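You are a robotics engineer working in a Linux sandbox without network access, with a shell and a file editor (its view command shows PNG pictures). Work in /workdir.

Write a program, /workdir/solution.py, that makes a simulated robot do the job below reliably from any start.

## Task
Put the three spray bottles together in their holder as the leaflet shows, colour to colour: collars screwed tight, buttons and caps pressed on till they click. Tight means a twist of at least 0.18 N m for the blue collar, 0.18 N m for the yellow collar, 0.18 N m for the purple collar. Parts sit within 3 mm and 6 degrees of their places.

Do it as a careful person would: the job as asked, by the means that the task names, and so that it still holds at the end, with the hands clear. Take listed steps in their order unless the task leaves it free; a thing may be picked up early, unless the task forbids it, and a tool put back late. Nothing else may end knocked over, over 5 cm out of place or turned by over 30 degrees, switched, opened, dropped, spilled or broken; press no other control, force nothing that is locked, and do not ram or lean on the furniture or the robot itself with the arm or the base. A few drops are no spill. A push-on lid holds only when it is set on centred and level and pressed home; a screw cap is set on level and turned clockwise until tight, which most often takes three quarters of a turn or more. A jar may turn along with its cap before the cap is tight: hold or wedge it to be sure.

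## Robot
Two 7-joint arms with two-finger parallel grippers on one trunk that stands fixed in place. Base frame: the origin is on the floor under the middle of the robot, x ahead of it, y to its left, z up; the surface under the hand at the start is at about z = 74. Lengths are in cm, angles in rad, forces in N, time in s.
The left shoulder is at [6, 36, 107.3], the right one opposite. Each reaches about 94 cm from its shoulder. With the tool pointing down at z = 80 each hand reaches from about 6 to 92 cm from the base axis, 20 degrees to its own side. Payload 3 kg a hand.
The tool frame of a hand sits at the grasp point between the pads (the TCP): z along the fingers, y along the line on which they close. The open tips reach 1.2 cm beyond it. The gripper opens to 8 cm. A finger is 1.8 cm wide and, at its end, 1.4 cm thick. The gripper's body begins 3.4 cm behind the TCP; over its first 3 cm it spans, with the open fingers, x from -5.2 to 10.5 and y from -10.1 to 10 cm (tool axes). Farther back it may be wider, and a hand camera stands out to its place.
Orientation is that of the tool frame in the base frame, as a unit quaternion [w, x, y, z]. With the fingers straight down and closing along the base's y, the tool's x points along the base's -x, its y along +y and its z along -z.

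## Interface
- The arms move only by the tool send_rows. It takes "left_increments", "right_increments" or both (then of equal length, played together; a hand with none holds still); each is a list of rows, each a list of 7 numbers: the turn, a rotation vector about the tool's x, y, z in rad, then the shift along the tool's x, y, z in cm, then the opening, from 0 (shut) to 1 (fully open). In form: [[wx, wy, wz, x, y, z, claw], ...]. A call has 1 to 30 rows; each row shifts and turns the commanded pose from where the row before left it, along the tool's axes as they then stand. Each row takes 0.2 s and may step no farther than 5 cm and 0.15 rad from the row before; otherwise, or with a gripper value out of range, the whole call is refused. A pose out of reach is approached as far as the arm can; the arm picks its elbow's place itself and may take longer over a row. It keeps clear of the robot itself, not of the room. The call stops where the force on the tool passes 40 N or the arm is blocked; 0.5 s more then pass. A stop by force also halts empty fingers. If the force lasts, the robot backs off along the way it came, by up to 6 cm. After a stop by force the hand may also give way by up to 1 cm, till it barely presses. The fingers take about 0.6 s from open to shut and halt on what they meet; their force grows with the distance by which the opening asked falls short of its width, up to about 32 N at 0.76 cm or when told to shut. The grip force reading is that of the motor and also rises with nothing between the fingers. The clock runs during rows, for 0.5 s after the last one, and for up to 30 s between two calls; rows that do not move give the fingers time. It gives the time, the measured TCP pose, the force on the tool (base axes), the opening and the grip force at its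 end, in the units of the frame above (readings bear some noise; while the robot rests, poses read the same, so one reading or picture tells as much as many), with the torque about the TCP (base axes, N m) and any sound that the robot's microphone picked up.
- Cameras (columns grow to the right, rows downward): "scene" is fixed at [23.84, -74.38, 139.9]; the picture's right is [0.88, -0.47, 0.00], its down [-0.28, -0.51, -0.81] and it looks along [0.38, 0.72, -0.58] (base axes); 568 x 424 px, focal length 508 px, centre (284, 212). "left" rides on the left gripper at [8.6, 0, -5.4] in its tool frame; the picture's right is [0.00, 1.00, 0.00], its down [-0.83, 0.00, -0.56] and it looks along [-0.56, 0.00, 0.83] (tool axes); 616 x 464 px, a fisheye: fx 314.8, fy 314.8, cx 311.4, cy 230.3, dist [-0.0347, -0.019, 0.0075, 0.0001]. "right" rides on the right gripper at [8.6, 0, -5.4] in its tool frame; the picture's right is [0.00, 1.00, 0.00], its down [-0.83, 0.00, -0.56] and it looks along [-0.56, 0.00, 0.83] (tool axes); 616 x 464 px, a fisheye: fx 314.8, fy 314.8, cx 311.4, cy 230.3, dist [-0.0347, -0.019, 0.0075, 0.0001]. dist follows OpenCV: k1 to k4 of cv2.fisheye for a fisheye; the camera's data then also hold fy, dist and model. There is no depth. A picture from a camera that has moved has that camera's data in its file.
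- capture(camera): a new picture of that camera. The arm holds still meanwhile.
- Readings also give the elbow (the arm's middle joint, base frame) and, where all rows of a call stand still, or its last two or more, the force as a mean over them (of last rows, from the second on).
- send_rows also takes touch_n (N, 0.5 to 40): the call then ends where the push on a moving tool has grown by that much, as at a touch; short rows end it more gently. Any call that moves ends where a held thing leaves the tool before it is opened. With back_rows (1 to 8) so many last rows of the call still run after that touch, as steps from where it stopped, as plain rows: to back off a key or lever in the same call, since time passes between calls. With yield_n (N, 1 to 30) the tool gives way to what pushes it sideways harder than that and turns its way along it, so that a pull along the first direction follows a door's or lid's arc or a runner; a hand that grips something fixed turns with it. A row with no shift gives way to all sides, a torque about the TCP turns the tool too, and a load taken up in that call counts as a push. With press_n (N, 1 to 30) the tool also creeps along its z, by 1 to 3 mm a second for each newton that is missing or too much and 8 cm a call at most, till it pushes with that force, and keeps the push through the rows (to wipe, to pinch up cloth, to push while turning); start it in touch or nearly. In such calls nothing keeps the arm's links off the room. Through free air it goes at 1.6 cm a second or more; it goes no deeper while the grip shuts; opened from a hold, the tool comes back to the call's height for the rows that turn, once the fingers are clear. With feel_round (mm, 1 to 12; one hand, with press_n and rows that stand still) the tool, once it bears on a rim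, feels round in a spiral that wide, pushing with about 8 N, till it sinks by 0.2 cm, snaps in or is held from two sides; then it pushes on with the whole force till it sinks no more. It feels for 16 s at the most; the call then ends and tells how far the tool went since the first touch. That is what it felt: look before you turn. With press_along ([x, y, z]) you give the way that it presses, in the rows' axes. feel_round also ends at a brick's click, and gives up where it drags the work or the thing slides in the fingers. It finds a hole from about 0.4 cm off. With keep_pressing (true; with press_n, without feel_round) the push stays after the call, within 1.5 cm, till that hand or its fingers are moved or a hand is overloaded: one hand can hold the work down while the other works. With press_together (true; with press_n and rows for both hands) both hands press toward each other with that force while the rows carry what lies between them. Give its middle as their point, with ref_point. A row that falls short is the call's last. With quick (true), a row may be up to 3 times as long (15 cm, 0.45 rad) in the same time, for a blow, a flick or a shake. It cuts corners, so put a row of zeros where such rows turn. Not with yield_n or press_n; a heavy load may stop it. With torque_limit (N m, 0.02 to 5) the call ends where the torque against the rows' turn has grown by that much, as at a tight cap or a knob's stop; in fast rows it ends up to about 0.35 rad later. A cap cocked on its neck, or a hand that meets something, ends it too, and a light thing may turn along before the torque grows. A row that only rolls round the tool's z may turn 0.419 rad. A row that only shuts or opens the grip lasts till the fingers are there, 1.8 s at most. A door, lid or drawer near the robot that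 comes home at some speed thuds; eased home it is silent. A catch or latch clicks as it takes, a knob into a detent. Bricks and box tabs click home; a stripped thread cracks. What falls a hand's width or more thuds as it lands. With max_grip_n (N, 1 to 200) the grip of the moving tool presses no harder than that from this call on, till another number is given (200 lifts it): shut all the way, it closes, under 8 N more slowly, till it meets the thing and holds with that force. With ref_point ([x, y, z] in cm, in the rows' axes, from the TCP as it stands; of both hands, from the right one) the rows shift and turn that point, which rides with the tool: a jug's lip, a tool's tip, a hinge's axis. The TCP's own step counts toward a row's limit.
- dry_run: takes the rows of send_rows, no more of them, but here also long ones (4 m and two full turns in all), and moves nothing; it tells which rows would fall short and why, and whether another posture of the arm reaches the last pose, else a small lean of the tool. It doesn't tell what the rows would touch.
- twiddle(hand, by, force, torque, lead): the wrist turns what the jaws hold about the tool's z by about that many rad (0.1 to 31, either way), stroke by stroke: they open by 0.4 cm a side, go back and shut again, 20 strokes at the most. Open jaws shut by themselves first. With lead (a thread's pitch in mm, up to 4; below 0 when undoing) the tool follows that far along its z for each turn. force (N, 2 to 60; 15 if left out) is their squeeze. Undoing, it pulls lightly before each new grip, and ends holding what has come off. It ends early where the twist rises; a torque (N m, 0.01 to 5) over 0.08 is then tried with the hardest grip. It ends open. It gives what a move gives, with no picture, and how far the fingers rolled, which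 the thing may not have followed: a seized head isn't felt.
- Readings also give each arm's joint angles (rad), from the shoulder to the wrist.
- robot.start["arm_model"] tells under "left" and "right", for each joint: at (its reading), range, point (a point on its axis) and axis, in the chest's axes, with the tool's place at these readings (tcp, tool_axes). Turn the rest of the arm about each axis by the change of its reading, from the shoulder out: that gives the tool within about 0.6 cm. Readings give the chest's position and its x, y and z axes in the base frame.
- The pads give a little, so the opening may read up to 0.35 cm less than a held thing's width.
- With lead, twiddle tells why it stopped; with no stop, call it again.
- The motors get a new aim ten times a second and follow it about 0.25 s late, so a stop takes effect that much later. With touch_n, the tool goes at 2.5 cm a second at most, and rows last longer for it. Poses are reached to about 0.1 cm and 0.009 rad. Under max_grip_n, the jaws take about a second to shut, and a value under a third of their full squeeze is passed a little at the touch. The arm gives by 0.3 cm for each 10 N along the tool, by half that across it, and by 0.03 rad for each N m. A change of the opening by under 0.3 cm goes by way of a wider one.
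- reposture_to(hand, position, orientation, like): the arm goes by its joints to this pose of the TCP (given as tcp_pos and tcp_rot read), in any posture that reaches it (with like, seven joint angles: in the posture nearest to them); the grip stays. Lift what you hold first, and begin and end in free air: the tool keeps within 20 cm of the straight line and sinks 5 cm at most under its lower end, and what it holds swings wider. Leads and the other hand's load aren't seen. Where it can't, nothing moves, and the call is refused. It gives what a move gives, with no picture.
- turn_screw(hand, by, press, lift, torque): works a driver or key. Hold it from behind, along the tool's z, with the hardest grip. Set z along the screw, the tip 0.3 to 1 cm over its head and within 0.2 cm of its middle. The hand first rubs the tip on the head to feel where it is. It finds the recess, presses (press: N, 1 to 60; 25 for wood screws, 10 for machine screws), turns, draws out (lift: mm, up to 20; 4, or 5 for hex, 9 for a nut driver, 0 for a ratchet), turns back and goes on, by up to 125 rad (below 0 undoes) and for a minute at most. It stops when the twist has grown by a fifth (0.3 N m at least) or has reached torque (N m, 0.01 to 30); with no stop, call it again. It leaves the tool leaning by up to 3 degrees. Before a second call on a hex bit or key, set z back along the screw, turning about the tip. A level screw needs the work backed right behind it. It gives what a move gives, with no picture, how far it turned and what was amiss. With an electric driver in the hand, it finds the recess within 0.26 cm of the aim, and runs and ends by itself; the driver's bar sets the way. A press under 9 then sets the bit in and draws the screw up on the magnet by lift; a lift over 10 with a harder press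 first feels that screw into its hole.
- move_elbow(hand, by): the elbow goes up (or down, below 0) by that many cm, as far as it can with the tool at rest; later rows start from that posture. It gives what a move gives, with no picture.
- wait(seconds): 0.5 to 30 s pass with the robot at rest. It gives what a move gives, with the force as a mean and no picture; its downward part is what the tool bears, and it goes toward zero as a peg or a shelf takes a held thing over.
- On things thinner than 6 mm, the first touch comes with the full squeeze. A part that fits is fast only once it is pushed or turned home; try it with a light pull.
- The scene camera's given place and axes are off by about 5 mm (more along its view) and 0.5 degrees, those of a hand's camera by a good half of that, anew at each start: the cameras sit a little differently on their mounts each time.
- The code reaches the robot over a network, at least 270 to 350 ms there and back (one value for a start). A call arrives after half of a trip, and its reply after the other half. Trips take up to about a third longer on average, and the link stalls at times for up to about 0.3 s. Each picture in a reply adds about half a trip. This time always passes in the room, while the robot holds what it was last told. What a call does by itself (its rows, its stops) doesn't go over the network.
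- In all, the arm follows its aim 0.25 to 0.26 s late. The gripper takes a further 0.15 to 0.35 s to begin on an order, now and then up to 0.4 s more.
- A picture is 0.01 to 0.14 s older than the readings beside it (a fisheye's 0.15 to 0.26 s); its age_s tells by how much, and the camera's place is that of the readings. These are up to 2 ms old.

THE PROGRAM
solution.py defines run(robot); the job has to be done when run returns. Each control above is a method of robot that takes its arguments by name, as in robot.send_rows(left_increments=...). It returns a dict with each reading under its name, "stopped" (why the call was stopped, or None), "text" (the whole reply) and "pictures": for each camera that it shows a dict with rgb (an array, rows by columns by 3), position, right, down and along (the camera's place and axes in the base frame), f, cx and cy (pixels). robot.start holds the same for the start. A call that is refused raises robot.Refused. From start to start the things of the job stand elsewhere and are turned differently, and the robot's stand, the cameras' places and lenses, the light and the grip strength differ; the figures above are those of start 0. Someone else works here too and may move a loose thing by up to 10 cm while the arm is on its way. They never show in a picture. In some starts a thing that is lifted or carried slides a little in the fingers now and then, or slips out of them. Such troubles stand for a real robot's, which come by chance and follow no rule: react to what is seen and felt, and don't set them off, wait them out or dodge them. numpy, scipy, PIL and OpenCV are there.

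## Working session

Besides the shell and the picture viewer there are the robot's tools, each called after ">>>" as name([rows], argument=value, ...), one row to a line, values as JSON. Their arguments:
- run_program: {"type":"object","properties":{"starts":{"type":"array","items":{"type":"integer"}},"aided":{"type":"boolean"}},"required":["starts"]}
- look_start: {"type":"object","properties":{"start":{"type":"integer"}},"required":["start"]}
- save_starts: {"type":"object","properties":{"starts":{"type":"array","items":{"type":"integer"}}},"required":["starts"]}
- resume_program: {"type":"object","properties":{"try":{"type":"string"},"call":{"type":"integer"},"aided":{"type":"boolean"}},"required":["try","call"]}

Start 0 reads:
time_s: 0.0
left_tcp_pos: [61.29, 20.94, 103.85]
left_tcp_rot: [0.0, 0.0, 1.0, 0.0]
left_force: [-0.5, -0.5, -0.4]
left_moment: [0.02, -0.03, 0.0]
left_grip_width: 8.0
left_grasp_force: 0.1
left_joint angles: [0.183, 0.106, 0.084, 2.023, -0.01, 1.014, 0.274]
left_elbow: [16.97, 32.95, 138.06]
right_tcp_pos: [50.02, -27.81, 109.46]
right_tcp_rot: [0.0, 0.0, 1.0, 0.0]
right_force: [-0.7, -0.5, -0.2]
right_moment: [0.03, 0.05, 0.0]
right_grip_width: 8.01
right_grasp_force: 0.1
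right_joint angles: [0.094, -0.319, 0.082, 2.351, 0.03, 1.11, 0.161]
right_elbow: [3.56, -35.53, 139.79]
chest position: [-0.02, 0.01, 107.31]
chest axes: [[1.0, -0.0002, 0.0], [0.0002, 1.0, 0.0], [0.0, 0.0, 1.0]]
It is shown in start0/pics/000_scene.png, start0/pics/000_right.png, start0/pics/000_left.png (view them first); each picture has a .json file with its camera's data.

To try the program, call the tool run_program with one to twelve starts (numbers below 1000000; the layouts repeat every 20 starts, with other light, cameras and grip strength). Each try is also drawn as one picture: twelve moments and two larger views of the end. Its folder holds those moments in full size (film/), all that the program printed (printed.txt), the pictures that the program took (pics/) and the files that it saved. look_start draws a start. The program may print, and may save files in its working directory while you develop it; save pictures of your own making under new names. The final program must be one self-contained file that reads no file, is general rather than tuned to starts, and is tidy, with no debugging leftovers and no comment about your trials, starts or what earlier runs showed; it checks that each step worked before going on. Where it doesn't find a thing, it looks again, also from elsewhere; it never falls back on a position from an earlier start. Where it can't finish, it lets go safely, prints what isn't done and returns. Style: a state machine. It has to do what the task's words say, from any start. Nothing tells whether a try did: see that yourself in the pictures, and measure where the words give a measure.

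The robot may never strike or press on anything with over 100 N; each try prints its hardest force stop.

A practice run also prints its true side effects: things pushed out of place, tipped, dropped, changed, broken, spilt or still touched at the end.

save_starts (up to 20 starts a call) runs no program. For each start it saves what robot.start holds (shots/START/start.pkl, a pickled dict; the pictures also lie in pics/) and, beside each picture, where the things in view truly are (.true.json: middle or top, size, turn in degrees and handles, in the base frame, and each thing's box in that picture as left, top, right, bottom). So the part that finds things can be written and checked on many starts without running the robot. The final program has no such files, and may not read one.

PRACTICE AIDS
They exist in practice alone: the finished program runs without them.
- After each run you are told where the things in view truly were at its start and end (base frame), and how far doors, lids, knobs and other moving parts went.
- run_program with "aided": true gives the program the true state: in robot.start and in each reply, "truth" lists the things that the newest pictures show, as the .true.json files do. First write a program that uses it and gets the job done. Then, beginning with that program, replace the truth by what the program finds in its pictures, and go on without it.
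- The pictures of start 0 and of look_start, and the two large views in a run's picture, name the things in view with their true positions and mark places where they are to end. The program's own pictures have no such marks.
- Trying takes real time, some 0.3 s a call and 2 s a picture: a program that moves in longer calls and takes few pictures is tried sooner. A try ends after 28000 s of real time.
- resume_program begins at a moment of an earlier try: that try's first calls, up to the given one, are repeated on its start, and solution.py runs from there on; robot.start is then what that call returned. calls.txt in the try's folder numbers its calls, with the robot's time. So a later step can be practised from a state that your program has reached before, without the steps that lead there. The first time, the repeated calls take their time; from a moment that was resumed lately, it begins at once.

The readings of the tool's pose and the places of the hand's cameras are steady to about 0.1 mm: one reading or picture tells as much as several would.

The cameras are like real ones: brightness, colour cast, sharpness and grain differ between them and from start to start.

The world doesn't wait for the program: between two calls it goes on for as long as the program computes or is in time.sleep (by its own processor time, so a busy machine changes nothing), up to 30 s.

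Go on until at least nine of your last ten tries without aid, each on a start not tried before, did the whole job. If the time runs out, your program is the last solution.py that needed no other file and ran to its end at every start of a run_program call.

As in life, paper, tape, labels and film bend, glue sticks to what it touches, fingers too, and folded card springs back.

```bash
cd /workdir; ls -laR . | head -50; cat start0/pics/*.json; nproc; free -g; python3 -c "import cv2, scipy, numpy; print(cv2.__version__, scipy.__version__, numpy.__version__)"; pip list 2>/dev/null
```

```text
.:
total 16
drwxr-xr-x  4 agent agent 4096 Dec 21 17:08 .
drwxr-xr-x 22 root  root  4096 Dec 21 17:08 ..
drwxr-xr-x  2 agent agent 4096 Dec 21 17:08 pics
drwxr-xr-x  3 agent agent 4096 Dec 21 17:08 start0

./pics:
total 8
drwxr-xr-x 2 agent agent 4096 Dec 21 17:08 .
drwxr-xr-x 4 agent agent 4096 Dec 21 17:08 ..

./start0:
total 12
drwxr-xr-x 3 agent agent 4096 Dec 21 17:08 .
drwxr-xr-x 4 agent agent 4096 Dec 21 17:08 ..
drwxr-xr-x 2 agent agent 4096 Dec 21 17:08 pics

./start0/pics:
total 1088
drwxr-xr-x 2 agent agent   4096 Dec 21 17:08 .
drwxr-xr-x 3 agent agent   4096 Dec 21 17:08 ..
-rw-r--r-- 1 agent agent    267 Jan  1  1970 000_left.json
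-rw-r--r-- 1 agent agent 359799 Jan  1  1970 000_left.png
-rw-r--r-- 1 agent agent    269 Jan  1  1970 000_right.json
-rw-r--r-- 1 agent agent 349691 Jan  1  1970 000_right.png
-rw-r--r-- 1 agent agent    196 Jan  1  1970 000_scene.json
-rw-r--r-- 1 agent agent 377769 Jan  1  1970 000_scene.png
{"position": [52.69, 20.94, 109.23], "right": [0.0001, 1.0, -0.0], "down": [0.8276, -0.0001, 0.5612], "along": [0.5612, -0.0002, -0.8276], "f": 314.8, "cx": 311.4, "cy": 230.3, "fy": 314.8, "dist": [-0.0347, -0.019, 0.0075, 0.0001], "model": "fisheye", "age_s": 0.23}{"position": [41.49, -27.82, 114.82], "right": [0.0001, 1.0, -0.0001], "down": [0.8278, -0.0, 0.5611], "along": [0.5611, -0.0001, -0.8278], "f": 314.8, "cx": 311.4, "cy": 230.3, "fy": 314.8, "dist": [-0.0347, -0.019, 0.0075, 0.0001], "model": "fisheye", "age_s": 0.257}{"position": [23.84, -74.38, 139.9], "right": [0.8815, -0.4722, 0.0], "down": [-0.2757, -0.5147, -0.8118], "along": [0.3833, 0.7156, -0.5839], "f": 508.0, "cx": 284.0, "cy": 212.0, "age_s": 0.021}2
               total        used        free      shared  buff/cache   available
Mem:               3           0           3           0           0           3
Swap:              0           0           0
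4.12.0 1.16.1 2.3.5
```

View /workdir/start0/pics/000_scene.png

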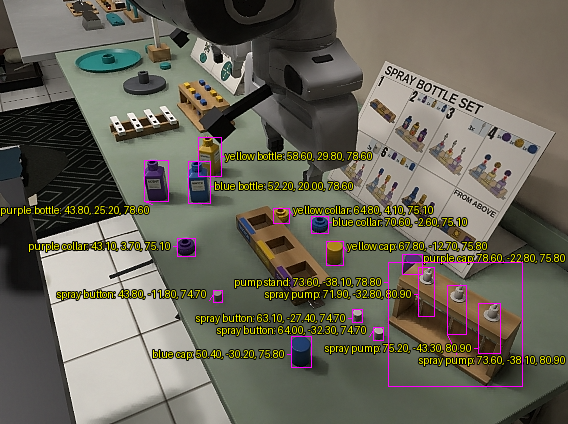

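View /workdir/start0/pics/000_left.png

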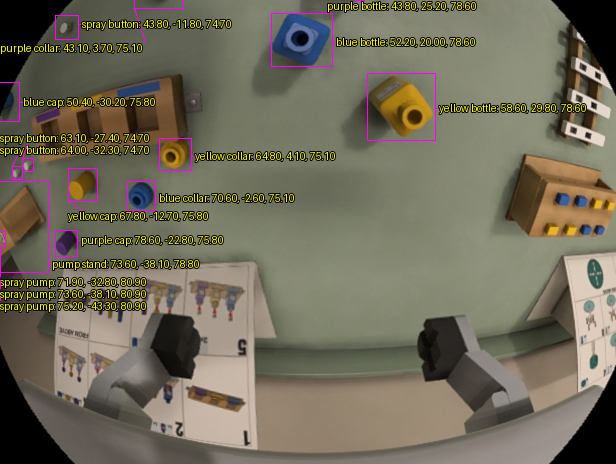

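View /workdir/start0/pics/000_right.png

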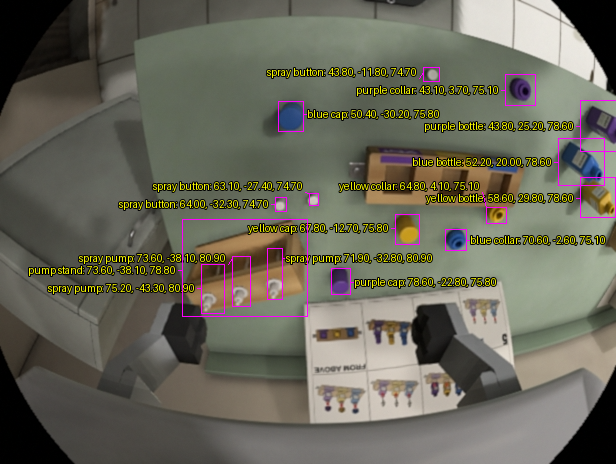

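>>> save_starts(starts=[0,1,2,3,4,5,6,7,8,9,10,11,12,13,14,15,16,17,18,19])

```text
shots/0: start.pkl, pics/000_scene.true.json, pics/000_right.true.json, pics/000_left.true.json
shots/1: start.pkl, pics/000_scene.true.json, pics/000_right.true.json, pics/000_left.true.json
shots/2: start.pkl, pics/000_scene.true.json, pics/000_right.true.json, pics/000_left.true.json
shots/3: start.pkl, pics/000_scene.true.json, pics/000_right.true.json, pics/000_left.true.json
shots/4: start.pkl, pics/000_scene.true.json, pics/000_right.true.json, pics/000_left.true.json
shots/5: start.pkl, pics/000_scene.true.json, pics/000_right.true.json, pics/000_left.true.json
shots/6: start.pkl, pics/000_scene.true.json, pics/000_right.true.json, pics/000_left.true.json
shots/7: start.pkl, pics/000_scene.true.json, pics/000_right.true.json, pics/000_left.true.json
shots/8: start.pkl, pics/000_scene.true.json, pics/000_right.true.json, pics/000_left.true.json
shots/9: start.pkl, pics/000_scene.true.json, pics/000_right.true.json, pics/000_left.true.json
shots/10: start.pkl, pics/000_scene.true.json, pics/000_right.true.json, pics/000_left.true.json
shots/11: start.pkl, pics/000_scene.true.json, pics/000_right.true.json, pics/000_left.true.json
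shots/12: start.pkl, pics/000_scene.true.json, pics/000_right.true.json, pics/000_left.true.json
shots/13: start.pkl, pics/000_scene.true.json, pics/000_right.true.json, pics/000_left.true.json
shots/14: start.pkl, pics/000_scene.true.json, pics/000_right.true.json, pics/000_left.true.json
shots/15: start.pkl, pics/000_scene.true.json, pics/000_right.true.json, pics/000_left.true.json
shots/16: start.pkl, pics/000_scene.true.json, pics/000_right.true.json, pics/000_left.true.json
shots/17: start.pkl, pics/000_scene.true.json, pics/000_right.true.json, pics/000_left.true.json
shots/18: start.pkl, pics/000_scene.true.json, pics/000_right.true.json, pics/000_left.true.json
shots/19: start.pkl, pics/000_scene.true.json, pics/000_right.true.json, pics/000_left.true.json
```

```bash
cd /workdir; ls -R shots/0; cat shots/0/pics/000_scene.true.json; echo; python3 -c "
import pickle
s=pickle.load(open('shots/0/start.pkl','rb'))
for k,v in s.items():
    if k=='pictures':
        for c,p in v.items(): print(c,{a:(b if a!='rgb' else b.shape) for a,b in p.items()})
    else: print(k,repr(v))
"
```

```text
shots/0:
pics
start.pkl

shots/0/pics:
000_left.json
000_left.png
000_left.true.json
000_right.json
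000_right.png
000_right.true.json
000_scene.json
000_scene.png
000_scene.true.json
{"time_s": 0.0, "things": [{"name": "blue bottle", "centre": [52.2, 20.0, 78.6], "size": [4.2, 4.2, 9.2], "yaw": 66.0, "tilt": 0, "foot_top_z": [74.0, 83.2], "box": [188, 161, 210, 203]}, {"name": "spray pump", "centre": [71.9, -32.8, 80.9], "size": [2.3, 2.3, 10.8], "yaw": -73.0, "tilt": 0, "foot_top_z": [75.5, 86.3], "box": [418, 267, 434, 316]}, {"name": "yellow bottle", "centre": [58.6, 29.8, 78.6], "size": [4.2, 4.2, 9.2], "yaw": 132.0, "tilt": 0, "foot_top_z": [74.0, 83.2], "box": [198, 137, 221, 176]}, {"name": "spray pump", "centre": [73.6, -38.1, 80.9], "size": [2.3, 2.3, 10.8], "yaw": -73.0, "tilt": 0, "foot_top_z": [75.5, 86.3], "box": [447, 285, 466, 334]}, {"name": "purple bottle", "centre": [43.8, 25.2, 78.6], "size": [4.2, 4.2, 9.2], "yaw": 65.0, "tilt": 0, "foot_top_z": [74.0, 83.2], "box": [144, 160, 168, 201]}, {"name": "spray pump", "centre": [75.2, -43.3, 80.9], "size": [2.3, 2.3, 10.8], "yaw": -73.0, "tilt": 0, "foot_top_z": [75.5, 86.3], "box": [478, 303, 500, 353]}, {"name": "blue collar", "centre": [70.6, -2.6, 75.1], "size": [3.5, 3.5, 2.3], "yaw": 99.0, "tilt": 0, "foot_top_z": [74.0, 76.3], "box": [311, 216, 328, 233]}, {"name": "spray button", "centre": [64.0, -32.3, 74.7], "size": [1.5, 1.5, 1.5], "yaw": 20.0, "tilt": 0, "foot_top_z": [74.0, 75.5], "box": [373, 327, 383, 340]}, {"name": "blue cap", "centre": [50.4, -30.2, 75.8], "size": [3.1, 3.1, 3.7], "yaw": -54.0, "tilt": 0, "foot_top_z": [74.0, 77.7], "box": [291, 336, 311, 367]}, {"name": "yellow collar", "centre": [64.8, 4.1, 75.1], "size": [3.5, 3.5, 2.3], "yaw": -8.0, "tilt": 0, "foot_top_z": [74.0, 76.3], "box": [273, 208, 289, 223]}, {"name": "spray button", "centre": [63.1, -27.4, 74.7], "size": [1.5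, 1.5, 1.5], "yaw": -64.0, "tilt": 0, "foot_top_z": [74.0, 75.5], "box": [352, 309, 362, 322]}, {"name": "yellow cap", "centre": [67.8, -12.7, 75.8], "size": [3.1, 3.1, 3.7], "yaw": 120.0, "tilt": 0, "foot_top_z": [74.0, 77.7], "box": [326, 241, 343, 265]}, {"name": "purple collar", "centre": [43.1, 3.7, 75.1], "size": [3.5, 3.5, 2.3], "yaw": 144.0, "tilt": 0, "foot_top_z": [74.0, 76.3], "box": [177, 238, 195, 256]}, {"name": "spray button", "centre": [43.8, -11.8, 74.7], "size": [1.5, 1.5, 1.5], "yaw": 168.0, "tilt": 0, "foot_top_z": [74.0, 75.5], "box": [213, 290, 222, 302]}, {"name": "purple cap", "centre": [78.6, -22.8, 75.8], "size": [3.1, 3.1, 3.7], "yaw": -3.0, "tilt": 0, "foot_top_z": [74.0, 77.7], "box": [402, 254, 422, 274]}, {"name": "pump stand", "centre": [73.6, -38.1, 78.8], "size": [18.0, 8.0, 9.7], "yaw": -73.0, "tilt": 0, "foot_top_z": [74.0, 83.7], "box": [388, 262, 522, 386]}]}
stopped None
text 'time_s: 0.0\nleft_tcp_pos: [61.29, 20.94, 103.85]\nleft_tcp_rot: [0.0, 0.0, 1.0, 0.0]\nleft_force: [-0.5, -0.5, -0.4]\nleft_moment: [0.02, -0.03, 0.0]\nleft_grip_width: 8.0\nleft_grasp_force: 0.1\nleft_joint angles: [0.183, 0.106, 0.084, 2.023, -0.01, 1.014, 0.274]\nleft_elbow: [16.97, 32.95, 138.06]\nright_tcp_pos: [50.02, -27.81, 109.46]\nright_tcp_rot: [0.0, 0.0, 1.0, 0.0]\nright_force: [-0.7, -0.5, -0.2]\nright_moment: [0.03, 0.05, 0.0]\nright_grip_width: 8.01\nright_grasp_force: 0.1\nright_joint angles: [0.094, -0.319, 0.082, 2.351, 0.03, 1.11, 0.161]\nright_elbow: [3.56, -35.53, 139.79]\nchest position: [-0.02, 0.01, 107.31]\nchest axes: [[1.0, -0.0002, 0.0], [0.0002, 1.0, 0.0], [0.0, 0.0, 1.0]]'
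time_s 0.0
left_tcp_pos [61.29, 20.94, 103.85]
left_tcp_rot [0.0, 0.0, 1.0, 0.0]
left_force [-0.5, -0.5, -0.4]
left_moment [0.02, -0.03, 0.0]
left_grip_width 8.0
left_grasp_force 0.1
left_joint angles [0.183, 0.106, 0.084, 2.023, -0.01, 1.014, 0.274]
left_elbow [16.97, 32.95, 138.06]
right_tcp_pos [50.02, -27.81, 109.46]
right_tcp_rot [0.0, 0.0, 1.0, 0.0]
right_force [-0.7, -0.5, -0.2]
right_moment [0.03, 0.05, 0.0]
right_grip_width 8.01
right_grasp_force 0.1
right_joint angles [0.094, -0.319, 0.082, 2.351, 0.03, 1.11, 0.161]
right_elbow [3.56, -35.53, 139.79]
chest position [-0.02, 0.01, 107.31]
chest axes [[1.0, -0.0002, 0.0], [0.0002, 1.0, 0.0], [0.0, 0.0, 1.0]]
scene {'position': array([ 23.84, -74.38, 139.9 ]), 'right': array([ 0.8815, -0.4722,  0.    ]), 'down': array([-0.2757, -0.5147, -0.8118]), 'along': array([ 0.3833,  0.7156, -0.5839]), 'f': 508.0, 'cx': 284.0, 'cy': 212.0, 'age_s': 0.021, 'rgb': (424, 568, 3)}
right {'position': array([ 41.49, -27.82, 114.82]), 'right': array([ 1.e-04,  1.e+00, -1.e-04]), 'down': array([ 0.8278, -0.    ,  0.5611]), 'along': array([ 5.611e-01, -1.000e-04, -8.278e-01]), 'f': 314.8, 'cx': 311.4, 'cy': 230.3, 'fy': 314.8, 'dist': array([-0.0347, -0.019 ,  0.0075,  0.0001]), 'model': 'fisheye', 'age_s': 0.257, 'rgb': (464, 616, 3)}
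left {'position': array([ 52.69,  20.94, 109.23]), 'right': array([ 1.e-04,  1.e+00, -0.e+00]), 'down': array([ 8.276e-01, -1.000e-04,  5.612e-01]), 'along': array([ 5.612e-01, -2.000e-04, -8.276e-01]), 'f': 314.8, 'cx': 311.4, 'cy': 230.3, 'fy': 314.8, 'dist': array([-0.0347, -0.019 ,  0.0075,  0.0001]), 'model': 'fisheye', 'age_s': 0.23, 'rgb': (464, 616, 3)}
arm_model {'left': {'at': [0.18396, 0.10612, 0.0843, 2.02231, -0.01047, 1.01351, 0.27314], 'range': [[-2.86234, 2.86234], [-1.72788, 1.72788], [-2.86234, 2.86234], [0.10472, 3.03687], [-2.86234, 2.86234], [-0.57596, 3.12414], [-3.64774, 2.07694]], 'point': [[6.0, 36.0, 0.0], [6.0, 36.0, 0.0], [9.29, 35.39, 31.42], [17.2, 33.21, 30.55], [52.81, 23.32, 17.24], [52.81, 23.32, 17.24], [61.28, 20.94, 6.54]], 'axis': [[0.0, 0.0, -1.0], [0.1829, 0.9831, 0.0], [-0.1042, 0.0194, -0.9944], [0.2646, 0.9643, -0.0089], [-0.8172, 0.2291, 0.5289], [0.27, 0.9629, 0.0], [0.0, 0.0, 1.0]], 'slides': [False, False, False, False, False, False, False], 'tcp': [61.28, 20.94, -3.46], 'tool_axes': [[-1.0, 0.0002, 0.0], [0.0002, 1.0, 0.0], [0.0, 0.0, -1.0]]}, 'right': {'at': [0.09495, -0.31974, 0.08255, 2.35131, 0.02897, 1.10933, 0.16057], 'range': [[-2.86234, 2.86234], [-1.72788, 1.72788], [-2.86234, 2.86234], [0.10472, 3.03687], [-2.86234, 2.86234], [-0.57596, 3.12414], [-3.64774, 2.07694]], 'point': [[6.0, -36.0, 0.0], [6.0, -36.0, 0.0], [-3.89, -36.94, 30.0], [3.82, -35.53, 32.58], [41.34, -29.21, 22.87], [41.34, -29.21, 22.87], [50.03, -27.81, 12.17]], 'axis': [[0.0, 0.0, 1.0], [-0.0948, 0.9955, 0.0], [-0.3129, -0.0298, 0.9493], [-0.1724, 0.9847, -0.0259], [0.8839, 0.143, -0.4453], [-0.1597, 0.9872, 0.0], [-0.0001, -0.0001, -1.0]], 'slides': [False, False, False, False, False, False, False], 'tcp': [50.03, -27.81, 2.17], 'tool_axes':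 [[-1.0, 0.0002, 0.0001], [0.0002, 1.0, -0.0001], [-0.0001, -0.0001, -1.0]]}}
```

```bash
cd /workdir; python3 -c "
import json,pickle
for s in range(20):
    th={}
    S=pickle.load(open(f'shots/{s}/start.pkl','rb'))
    print('START',s,S['left_tcp_pos'],S['right_tcp_pos'],S['left_tcp_rot'],S['pictures']['scene']['position'],S['pictures']['scene']['f'],S['pictures']['left']['f'], S['chest position'])
    for c in ['scene','left','right']:
        for t in json.load(open(f'shots/{s}/pics/000_{c}.true.json'))['things']:
            th[(t['name'],tuple(t['centre']))]=t
    print('   '+'; '.join(f\"{k[0]} {k[1][0]},{k[1][1]} y{th[k]['yaw']:.0f}\" for k in sorted(th)))
    print('   ', set((t['name'],tuple(t['size']),tuple(t['foot_top_z'])) for t in th.values() if 'blue' in t['name'] or 'p' in t['name'][:2]and 'purple' not in t['name']))
"
python3 -c "
from PIL import Image
ims=[Image.open(f'/workdir/shots/{s}/pics/000_scene.png') for s in range(20)]
for k in range(0,20,6):
    W=Image.new('RGB',(568*3,424*2))
    for i,im in enumerate(ims[k:k+6]): W.paste(im,((i%3)*568,(i//3)*424))
    W.save(f'/tmp/scenes{k}.png')
"
```

```text
START 0 [61.29, 20.94, 103.85] [50.02, -27.81, 109.46] [0.0, 0.0, 1.0, 0.0] [ 23.84 -74.38 139.9 ] 508.0 314.8 [-0.02, 0.01, 107.31]
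   blue bottle 52.2,20.0 y66; blue cap 50.4,-30.2 y-54; blue collar 70.6,-2.6 y99; pump stand 73.6,-38.1 y-73; purple bottle 43.8,25.2 y65; purple cap 78.6,-22.8 y-3; purple collar 43.1,3.7 y144; spray button 43.8,-11.8 y168; spray button 63.1,-27.4 y-64; spray button 64.0,-32.3 y20; spray pump 71.9,-32.8 y-73; spray pump 73.6,-38.1 y-73; spray pump 75.2,-43.3 y-73; yellow bottle 58.6,29.8 y132; yellow cap 67.8,-12.7 y120; yellow collar 64.8,4.1 y-8
    {('blue bottle', (4.2, 4.2, 9.2), (74.0, 83.2)), ('pump stand', (18.0, 8.0, 9.7), (74.0, 83.7)), ('blue cap', (3.1, 3.1, 3.7), (74.0, 77.7)), ('spray button', (1.5, 1.5, 1.5), (74.0, 75.5)), ('spray pump', (2.3, 2.3, 10.8), (75.5, 86.3)), ('blue collar', (3.5, 3.5, 2.3), (74.0, 76.3))}
START 1 [53.56, 24.81, 106.93] [62.1, -18.07, 99.78] [0.0, 0.0, 1.0, 0.0] [  5.33 -72.94 143.98] 570.8 314.8 [-0.02, 0.01, 107.3]
   blue bottle 55.6,-8.8 y0; blue cap 29.7,-31.0 y-148; blue collar 56.2,4.5 y23; purple bottle 49.2,19.4 y-157; purple cap 27.5,1.0 y120; purple collar 41.0,22.1 y137; spray button 32.1,-24.8 y11; spray button 52.9,-23.5 y-12; spray button 60.1,-35.5 y35; spray leaflet 73.4,-10.6 y-86; spray pump 41.7,-34.7 y-72; spray pump 43.5,-39.9 y-72; spray pump 45.2,-45.2 y-72; yellow bottle 36.7,4.8 y-111; yellow cap 31.4,-15.1 y-158; yellow collar 37.5,35.7 y-18
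    {('blue bottle', (4.2, 4.2, 9.2), (74.0, 83.2)), ('blue cap', (3.1, 3.1, 3.7), (74.0, 77.7)), ('spray button', (1.5, 1.5, 1.5), (74.0, 75.5)), ('spray leaflet', (42.0, 19.3, 26.5), (74.0, 100.5)), ('spray pump', (2.3, 2.3, 10.8), (75.5, 86.3)), ('blue collar', (3.5, 3.5, 2.3), (74.0, 76.3))}
START 2 [54.75, 17.02, 104.64] [46.2, -29.04, 101.5] [0.0, 0.0, 1.0, 0.0] [  9.58  79.8  119.32] 564.2 314.8 [0.01, -0.01, 107.31]
   blue bottle 56.2,-7.6 y-38; blue cap 37.0,-16.6 y-148; blue collar 53.1,4.5 y175; pump stand 50.1,-36.2 y-85; purple bottle 44.2,37.8 y-112; purple cap 35.1,-7.0 y90; purple collar 64.6,20.9 y128; spray button 30.8,-33.6 y-126; spray button 37.3,-24.8 y58; spray button 53.2,-21.2 y-123; spray pump 49.6,-30.7 y-85; spray pump 50.1,-36.2 y-85; spray pump 50.5,-41.7 y-85; yellow bottle 53.0,22.0 y-30; yellow cap 34.4,-39.9 y168; yellow collar 30.0,5.3 y-20
    {('blue bottle', (4.2, 4.2, 9.2), (74.0, 83.2)), ('pump stand', (18.0, 8.0, 9.7), (74.0, 83.7)), ('blue cap', (3.1, 3.1, 3.7), (74.0, 77.7)), ('spray button', (1.5, 1.5, 1.5), (74.0, 75.5)), ('spray pump', (2.3, 2.3, 10.8), (75.5, 86.3)), ('blue collar', (3.5, 3.5, 2.3), (74.0, 76.3))}
START 3 [40.51, 6.6, 107.66] [56.06, -34.74, 101.72] [0.0, 0.0, 1.0, 0.0] [ 18.05 -87.63 139.76] 426.3 314.8 [-0.02, -0.01, 107.3]
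   blue bottle 51.7,-7.2 y50; blue cap 61.3,-30.2 y43; blue collar 35.9,-13.2 y-55; pump stand 50.6,-36.6 y-77; purple bottle 38.9,10.4 y85; purple cap 38.4,-28.3 y-38; purple collar 27.3,11.2 y134; spray button 25.1,-52.6 y-174; spray button 39.7,-43.2 y8; spray button 54.0,-48.9 y29; spray pump 49.4,-31.3 y-77; spray pump 50.6,-36.6 y-77; spray pump 51.8,-42.0 y-77; yellow bottle 59.1,-20.3 y39; yellow cap 32.9,-51.3 y-46; yellow collar 31.5,1.6 y40
    {('blue bottle', (4.2, 4.2, 9.2), (74.0, 83.2)), ('pump stand', (18.0, 8.0, 9.7), (74.0, 83.7)), ('blue cap', (3.1, 3.1, 3.7), (74.0, 77.7)), ('spray button', (1.5, 1.5, 1.5), (74.0, 75.5)), ('spray pump', (2.3, 2.3, 10.8), (75.5, 86.3)), ('blue collar', (3.5, 3.5, 2.3), (74.0, 76.3))}
START 4 [56.04, 29.51, 106.44] [64.35, -22.17, 104.94] [0.0, 0.0, 1.0, 0.0] [ 14.33 -95.42 112.48] 582.5 314.8 [0.0, 0.01, 107.28]
   blue bottle 55.8,20.3 y-17; blue cap 41.8,-27.1 y41; blue collar 37.5,15.2 y61; blue sock peg 61.4,49.1 y-90; purple bottle 42.8,28.5 y20; purple cap 50.7,-50.1 y128; purple collar 71.5,-2.8 y30; spray button 36.5,-26.7 y-18; spray button 38.5,-9.9 y89; spray button 60.9,-7.0 y105; spray pump 70.0,-37.1 y-89; spray pump 70.1,-48.1 y-89; spray pump 70.1,-42.6 y-89; yellow bottle 60.0,7.0 y-109; yellow cap 50.0,-41.9 y0; yellow collar 65.6,33.4 y-139
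    {('blue bottle', (4.2, 4.2, 9.2), (74.0, 83.2)), ('blue cap', (3.1, 3.1, 3.7), (74.0, 77.7)), ('blue sock peg', (2.2, 1.4, 6.4), (75.6, 82.0)), ('spray button', (1.5, 1.5, 1.5), (74.0, 75.5)), ('spray pump', (2.3, 2.3, 10.8), (75.5, 86.3)), ('blue collar', (3.5, 3.5, 2.3), (74.0, 76.3))}
START 5 [52.31, 21.38, 99.66] [55.29, -24.79, 107.26] [0.0, 0.0, 1.0, 0.0] [ 24.03 -77.83 143.18] 464.4 314.8 [0.01, 0.0, 107.28]
   blue bottle 35.4,-2.3 y-90; blue cap 36.2,-16.3 y-84; blue collar 36.0,11.0 y-68; pump stand 51.2,-40.9 y-56; purple bottle 52.1,17.6 y-138; purple cap 61.0,-10.5 y-107; purple collar 43.9,17.6 y43; spray button 36.2,-25.1 y-39; spray button 60.9,-16.3 y3; spray button 66.0,-17.4 y29; spray pump 48.2,-36.3 y-56; spray pump 51.2,-40.9 y-56; spray pump 54.3,-45.5 y-56; yellow bottle 42.1,-17.8 y116; yellow cap 32.1,-42.3 y107; yellow collar 53.4,10.1 y92
    {('blue bottle', (4.2, 4.2, 9.2), (74.0, 83.2)), ('pump stand', (18.0, 8.0, 9.7), (74.0, 83.7)), ('blue cap', (3.1, 3.1, 3.7), (74.0, 77.7)), ('spray button', (1.5, 1.5, 1.5), (74.0, 75.5)), ('spray pump', (2.3, 2.3, 10.8), (75.5, 86.3)), ('blue collar', (3.5, 3.5, 2.3), (74.0, 76.3))}
START 6 [56.56, 15.79, 109.41] [45.86, -27.2, 105.44] [0.0, 0.0, 1.0, 0.0] [ 11.1  -31.5  209.49] 582.5 314.8 [0.01, -0.01, 107.28]
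   blue bottle 63.4,25.9 y50; blue cap 45.7,-43.3 y171; blue collar 64.0,-7.5 y-112; pump stand 54.9,-44.5 y-87; purple bottle 39.8,19.1 y-17; purple cap 62.8,-35.4 y166; purple collar 38.3,-11.0 y166; spray button 47.8,-12.7 y177; spray button 59.3,-10.2 y86; spray button 60.4,-30.6 y-72; spray pump 54.6,-39.0 y-87; spray pump 54.9,-44.5 y-87; spray pump 55.2,-50.0 y-87; yellow bottle 64.0,-20.9 y110; yellow cap 42.9,-25.4 y-77; yellow collar 41.3,-3.1 y-65
    {('blue bottle', (4.2, 4.2, 9.2), (74.0, 83.2)), ('pump stand', (18.0, 8.0, 9.7), (74.0, 83.7)), ('blue cap', (3.1, 3.1, 3.7), (74.0, 77.7)), ('spray button', (1.5, 1.5, 1.5), (74.0, 75.5)), ('spray pump', (2.3, 2.3, 10.8), (75.5, 86.3)), ('blue collar', (3.5, 3.5, 2.3), (74.0, 76.3))}
START 7 [64.56, 17.17, 106.34] [52.3, -32.61, 101.0] [0.0, 0.0, 1.0, 0.0] [ -2.54  25.31 170.58] 582.5 314.8 [0.02, -0.0, 107.31]
   blue bottle 58.4,17.3 y-176; blue cap 32.7,-23.7 y-132; blue collar 30.5,-16.0 y-163; pump stand 61.1,-40.3 y-88; purple bottle 59.3,-8.3 y172; purple cap 39.6,-44.4 y151; purple collar 33.1,1.8 y13; spray button 38.4,-18.6 y124; spray button 53.4,-14.8 y115; spray button 68.0,-47.7 y-81; spray pump 61.0,-34.8 y-88; spray pump 61.1,-40.3 y-88; spray pump 61.3,-45.8 y-88; yellow bottle 47.2,9.7 y9; yellow cap 44.6,-31.7 y162; yellow collar 27.5,-7.6 y80
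    {('blue bottle', (4.2, 4.2, 9.2), (74.0, 83.2)), ('pump stand', (18.0, 8.0, 9.7), (74.0, 83.7)), ('blue cap', (3.1, 3.1, 3.7), (74.0, 77.7)), ('spray button', (1.5, 1.5, 1.5), (74.0, 75.5)), ('spray pump', (2.3, 2.3, 10.8), (75.5, 86.3)), ('blue collar', (3.5, 3.5, 2.3), (74.0, 76.3))}
START 8 [65.24, 12.78, 100.75] [57.82, -35.32, 108.62] [0.0, 0.0, 1.0, 0.0] [  5.36   0.64 171.27] 430.9 314.8 [-0.02, 0.0, 107.31]
   blue bottle 59.3,-8.1 y99; blue cap 39.2,-38.1 y-23; blue collar 37.1,-4.6 y-63; purple bottle 47.8,25.9 y10; purple cap 38.9,-13.3 y-101; purple collar 33.3,5.2 y-110; spray button 37.4,-30.3 y-37; spray button 38.5,-21.2 y-163; spray button 57.9,-14.9 y-24; spray leaflet 81.2,-5.0 y-92; spray pump 48.4,-34.7 y-112; spray pump 50.4,-29.5 y-112; spray pump 52.5,-24.4 y-112; yellow bottle 60.0,5.2 y129; yellow cap 29.7,-39.4 y123; yellow collar 29.2,-5.1 y-166
    {('blue bottle', (4.2, 4.2, 9.2), (74.0, 83.2)), ('blue cap', (3.1, 3.1, 3.7), (74.0, 77.7)), ('spray button', (1.5, 1.5, 1.5), (74.0, 75.5)), ('spray leaflet', (42.0, 19.3, 26.5), (74.0, 100.5)), ('spray pump', (2.3, 2.3, 10.8), (75.5, 86.3)), ('blue collar', (3.5, 3.5, 2.3), (74.0, 76.3))}
START 9 [47.95, 45.29, 109.56] [48.07, -6.59, 100.91] [0.0, 0.0, 1.0, 0.0] [  0.99  67.95 147.13] 534.2 314.8 [0.01, 0.0, 107.31]
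   blue bottle 56.4,19.5 y143; blue cap 40.3,-27.9 y-169; blue collar 55.4,46.7 y14; pump stand 54.9,-28.8 y-65; purple bottle 64.0,32.4 y170; purple cap 33.5,-15.8 y-38; purple collar 47.7,26.2 y26; spray button 28.3,-10.9 y-175; spray button 28.3,7.5 y-16; spray button 34.4,7.4 y-167; spray pump 52.6,-23.8 y-65; spray pump 54.9,-28.8 y-65; spray pump 57.2,-33.8 y-65; yellow bottle 36.9,16.7 y42; yellow cap 35.2,-6.8 y-118; yellow collar 39.9,27.4 y0
    {('blue bottle', (4.2, 4.2, 9.2), (74.0, 83.2)), ('pump stand', (18.0, 8.0, 9.7), (74.0, 83.7)), ('blue cap', (3.1, 3.1, 3.7), (74.0, 77.7)), ('spray button', (1.5, 1.5, 1.5), (74.0, 75.5)), ('spray pump', (2.3, 2.3, 10.8), (75.5, 86.3)), ('blue collar', (3.5, 3.5, 2.3), (74.0, 76.3))}
START 10 [49.11, 31.87, 101.67] [53.47, -10.59, 101.02] [0.0, 0.0, 1.0, 0.0] [ 17.47  98.36 122.28] 582.5 314.8 [0.01, -0.0, 107.31]
   blue bottle 57.8,22.5 y95; blue cap 43.5,-2.4 y-24; blue collar 32.3,9.6 y-7; purple bottle 45.2,47.4 y-13; purple cap 67.1,-35.8 y-139; purple collar 48.5,34.9 y162; spray button 34.8,-11.2 y85; spray button 56.8,-17.1 y-146; spray button 60.2,-12.7 y-80; spray leaflet 75.6,-0.4 y-95; spray pump 57.6,-27.3 y-87; spray pump 57.9,-32.8 y-87; spray pump 58.2,-38.3 y-87; yellow bottle 66.3,33.9 y79; yellow cap 44.0,-19.4 y112; yellow collar 42.7,23.2 y105
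    {('blue bottle', (4.2, 4.2, 9.2), (74.0, 83.2)), ('blue cap', (3.1, 3.1, 3.7), (74.0, 77.7)), ('spray button', (1.5, 1.5, 1.5), (74.0, 75.5)), ('spray leaflet', (42.0, 19.3, 26.5), (74.0, 100.5)), ('spray pump', (2.3, 2.3, 10.8), (75.5, 86.3)), ('blue collar', (3.5, 3.5, 2.3), (74.0, 76.3))}
START 11 [53.24, 38.32, 104.13] [62.28, -15.79, 109.56] [0.0, 0.0, 1.0, 0.0] [ 15.03 -69.08 142.39] 503.5 314.8 [-0.02, 0.01, 107.3]
   blue bottle 51.5,29.0 y-145; blue cap 57.8,-20.0 y4; blue collar 41.0,22.4 y-21; blue sock peg 56.4,59.1 y-90; purple bottle 34.1,13.1 y48; purple cap 68.1,-13.9 y-53; purple collar 38.9,38.7 y44; spray button 32.5,-3.9 y67; spray button 53.5,-4.6 y-95; spray button 55.3,5.7 y-50; spray pump 44.4,-39.9 y-115; spray pump 46.8,-34.9 y-115; spray pump 49.1,-29.9 y-115; yellow bottle 43.5,13.9 y138; yellow cap 34.7,-14.4 y-154; yellow collar 67.4,11.7 y-27
    {('blue bottle', (4.2, 4.2, 9.2), (74.0, 83.2)), ('blue cap', (3.1, 3.1, 3.7), (74.0, 77.7)), ('blue sock peg', (2.2, 1.4, 6.4), (75.6, 82.0)), ('spray button', (1.5, 1.5, 1.5), (74.0, 75.5)), ('spray pump', (2.3, 2.3, 10.8), (75.5, 86.3)), ('blue collar', (3.5, 3.5, 2.3), (74.0, 76.3))}
START 12 [53.6, 10.34, 105.42] [46.83, -32.16, 99.59] [0.0, 0.0, 1.0, 0.0] [  4.34 -82.65 110.63] 550.4 314.8 [-0.0, 0.0, 107.32]
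   blue bottle 41.8,3.6 y70; blue cap 58.6,-20.3 y110; blue collar 54.4,-4.1 y161; pump stand 54.2,-35.5 y-87; purple bottle 37.6,26.4 y57; purple cap 40.9,-37.7 y-165; purple collar 34.5,-13.2 y74; spray button 32.0,-31.6 y99; spray button 41.2,-17.9 y88; spray button 42.3,-43.8 y-79; spray pump 53.9,-30.0 y-87; spray pump 54.2,-35.5 y-87; spray pump 54.5,-40.9 y-87; yellow bottle 58.2,11.5 y-130; yellow cap 45.2,-29.7 y161; yellow collar 38.6,18.9 y-152
    {('blue bottle', (4.2, 4.2, 9.2), (74.0, 83.2)), ('pump stand', (18.0, 8.0, 9.7), (74.0, 83.7)), ('blue cap', (3.1, 3.1, 3.7), (74.0, 77.7)), ('spray button', (1.5, 1.5, 1.5), (74.0, 75.5)), ('spray pump', (2.3, 2.3, 10.8), (75.5, 86.3)), ('blue collar', (3.5, 3.5, 2.3), (74.0, 76.3))}
START 13 [46.31, 27.18, 102.13] [56.34, -24.18, 104.27] [0.0, 0.0, 1.0, 0.0] [  0.84 -96.24 156.27] 582.5 314.8 [0.01, -0.0, 107.29]
   blue bottle 58.6,36.7 y85; blue cap 36.5,-21.3 y-40; blue collar 40.2,15.5 y-95; pump stand 68.0,-33.3 y-70; purple bottle 60.6,25.4 y-2; purple cap 46.8,7.4 y41; purple collar 67.1,4.3 y102; spray button 43.1,-33.0 y16; spray button 43.5,-38.5 y105; spray button 47.9,-12.1 y-93; spray pump 66.2,-28.1 y-70; spray pump 68.0,-33.3 y-70; spray pump 69.9,-38.5 y-70; yellow bottle 82.0,16.1 y-49; yellow cap 56.5,-38.2 y103; yellow collar 45.2,0.3 y172
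    {('blue bottle', (4.2, 4.2, 9.2), (74.0, 83.2)), ('pump stand', (18.0, 8.0, 9.7), (74.0, 83.7)), ('blue cap', (3.1, 3.1, 3.7), (74.0, 77.7)), ('spray button', (1.5, 1.5, 1.5), (74.0, 75.5)), ('spray pump', (2.3, 2.3, 10.8), (75.5, 86.3)), ('blue collar', (3.5, 3.5, 2.3), (74.0, 76.3))}
START 14 [48.14, 27.92, 106.73] [52.68, -11.01, 108.28] [0.0, 0.0, 1.0, 0.0] [  2.99 -14.86 210.32] 582.5 314.8 [-0.0, -0.0, 107.29]
   blue bottle 47.6,25.8 y138; blue cap 34.8,-25.4 y-44; blue collar 62.7,4.3 y-161; pump stand 58.3,-24.3 y-109; purple bottle 51.2,5.1 y-114; purple cap 53.3,-4.0 y-161; purple collar 35.1,-3.4 y62; spray button 33.2,-11.3 y-13; spray button 35.0,-16.5 y4; spray button 59.2,-9.9 y135; spray pump 56.5,-29.5 y-109; spray pump 58.3,-24.3 y-109; spray pump 60.1,-19.1 y-109; yellow bottle 28.7,11.4 y-128; yellow cap 27.6,-25.4 y29; yellow collar 33.2,32.2 y2
    {('blue bottle', (4.2, 4.2, 9.2), (74.0, 83.2)), ('pump stand', (18.0, 8.0, 9.7), (74.0, 83.7)), ('blue cap', (3.1, 3.1, 3.7), (74.0, 77.7)), ('spray button', (1.5, 1.5, 1.5), (74.0, 75.5)), ('spray pump', (2.3, 2.3, 10.8), (75.5, 86.3)), ('blue collar', (3.5, 3.5, 2.3), (74.0, 76.3))}
START 15 [57.09, 21.06, 103.97] [47.95, -27.44, 102.2] [0.0, 0.0, 1.0, 0.0] [   5.78 -118.99  154.24] 582.5 314.8 [0.0, 0.01, 107.3]
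   blue bottle 47.5,18.2 y-134; blue cap 54.7,-54.3 y-36; blue collar 48.2,-5.9 y-104; pump stand 65.0,-45.7 y-84; purple bottle 53.4,7.0 y-163; purple cap 50.3,-28.1 y-93; purple collar 61.5,20.3 y12; spray button 49.7,-16.1 y102; spray button 53.0,0.0 y94; spray button 74.4,-21.1 y65; spray pump 64.4,-40.3 y-84; spray pump 65.0,-45.7 y-84; spray pump 65.6,-51.2 y-84; yellow bottle 72.6,-7.8 y78; yellow cap 48.8,-33.7 y83; yellow collar 73.0,5.4 y61
    {('blue bottle', (4.2, 4.2, 9.2), (74.0, 83.2)), ('pump stand', (18.0, 8.0, 9.7), (74.0, 83.7)), ('blue cap', (3.1, 3.1, 3.7), (74.0, 77.7)), ('spray button', (1.5, 1.5, 1.5), (74.0, 75.5)), ('spray pump', (2.3, 2.3, 10.8), (75.5, 86.3)), ('blue collar', (3.5, 3.5, 2.3), (74.0, 76.3))}
START 16 [49.77, 46.68, 100.24] [67.03, -0.99, 104.34] [0.0, 0.0, 1.0, 0.0] [  5.58   8.94 184.34] 564.3 314.8 [0.0, 0.01, 107.29]
   blue bottle 39.1,35.8 y2; blue cap 64.3,-36.1 y-4; blue collar 33.0,13.4 y-89; blue sock peg 51.4,64.1 y-90; purple bottle 32.7,23.5 y106; purple cap 58.6,-21.1 y81; purple collar 51.9,45.1 y79; spray button 33.0,7.1 y36; spray button 37.7,14.1 y-3; spray button 39.0,-4.9 y30; spray pump 41.8,-21.2 y-60; spray pump 44.5,-25.9 y-60; spray pump 47.3,-30.7 y-60; yellow bottle 47.0,30.6 y49; yellow cap 72.1,-18.2 y-150; yellow collar 35.1,43.7 y71
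    {('blue bottle', (4.2, 4.2, 9.2), (74.0, 83.2)), ('blue cap', (3.1, 3.1, 3.7), (74.0, 77.7)), ('blue sock peg', (2.2, 1.4, 6.4), (75.6, 82.0)), ('spray button', (1.5, 1.5, 1.5), (74.0, 75.5)), ('spray pump', (2.3, 2.3, 10.8), (75.5, 86.3)), ('blue collar', (3.5, 3.5, 2.3), (74.0, 76.3))}
START 17 [47.28, 26.24, 104.96] [58.39, -25.63, 104.76] [0.0, 0.0, 1.0, 0.0] [ 18.32 -79.42 113.8 ] 575.7 314.8 [0.01, -0.0, 107.29]
   blue bottle 58.9,23.9 y38; blue cap 72.1,-6.9 y84; blue collar 65.2,-6.2 y-151; pump stand 69.9,-31.2 y-91; purple bottle 66.8,22.8 y126; purple cap 64.8,-17.0 y23; purple collar 78.4,35.8 y52; spray button 43.0,-12.1 y131; spray button 48.4,-14.5 y112; spray button 72.1,-15.6 y-165; spray pump 69.8,-36.7 y-91; spray pump 69.9,-31.2 y-91; spray pump 70.0,-25.7 y-91; yellow bottle 66.6,14.6 y-104; yellow cap 54.4,-31.9 y-21; yellow collar 53.0,-2.1 y67
    {('blue bottle', (4.2, 4.2, 9.2), (74.0, 83.2)), ('pump stand', (18.0, 8.0, 9.7), (74.0, 83.7)), ('blue cap', (3.1, 3.1, 3.7), (74.0, 77.7)), ('spray button', (1.5, 1.5, 1.5), (74.0, 75.5)), ('spray pump', (2.3, 2.3, 10.8), (75.5, 86.3)), ('blue collar', (3.5, 3.5, 2.3), (74.0, 76.3))}
START 18 [56.76, 38.63, 103.47] [59.07, -10.89, 109.21] [0.0, 0.0, 1.0, 0.0] [ 12.05   3.57 181.68] 475.3 314.8 [-0.01, -0.01, 107.31]
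   blue bottle 55.2,51.9 y-138; blue cap 40.3,-29.5 y-39; blue collar 69.3,7.0 y-24; pump stand 53.6,-23.6 y-85; purple bottle 64.4,24.0 y-97; purple cap 39.0,-19.9 y60; purple collar 48.4,19.7 y48; spray button 49.0,-37.8 y-133; spray button 64.1,-14.2 y-67; spray button 70.2,0.7 y138; spray pump 53.1,-18.2 y-85; spray pump 53.6,-23.6 y-85; spray pump 54.0,-29.1 y-85; yellow bottle 56.9,44.4 y126; yellow cap 60.3,-2.3 y126; yellow collar 37.9,30.8 y130
    {('blue bottle', (4.2, 4.2, 9.2), (74.0, 83.2)), ('pump stand', (18.0, 8.0, 9.7), (74.0, 83.7)), ('blue cap', (3.1, 3.1, 3.7), (74.0, 77.7)), ('spray button', (1.5, 1.5, 1.5), (74.0, 75.5)), ('spray pump', (2.3, 2.3, 10.8), (75.5, 86.3)), ('blue collar', (3.5, 3.5, 2.3), (74.0, 76.3))}
START 19 [60.89, 33.41, 101.09] [51.1, -24.38, 109.0] [0.0, 0.0, 1.0, 0.0] [  7.76  -0.93 175.09] 581.3 314.8 [0.02, 0.02, 107.3]
   blue bottle 50.0,-2.5 y-94; blue cap 35.8,-12.7 y158; blue collar 55.4,4.3 y-118; pump stand 56.3,-21.7 y-73; purple bottle 41.0,39.4 y82; purple cap 45.1,-24.8 y-140; purple collar 31.8,5.7 y-11; spray button 31.5,-35.6 y166; spray button 35.7,-34.5 y54; spray button 49.6,-9.2 y49; spray pump 54.7,-16.5 y-73; spray pump 56.3,-21.7 y-73; spray pump 57.9,-27.0 y-73; yellow bottle 33.2,-3.1 y-138; yellow cap 37.9,5.2 y1; yellow collar 35.7,25.7 y162
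    {('blue bottle', (4.2, 4.2, 9.2), (74.0, 83.2)), ('pump stand', (18.0, 8.0, 9.7), (74.0, 83.7)), ('blue cap', (3.1, 3.1, 3.7), (74.0, 77.7)), ('spray button', (1.5, 1.5, 1.5), (74.0, 75.5)), ('spray pump', (2.3, 2.3, 10.8), (75.5, 86.3)), ('blue collar', (3.5, 3.5, 2.3), (74.0, 76.3))}
```

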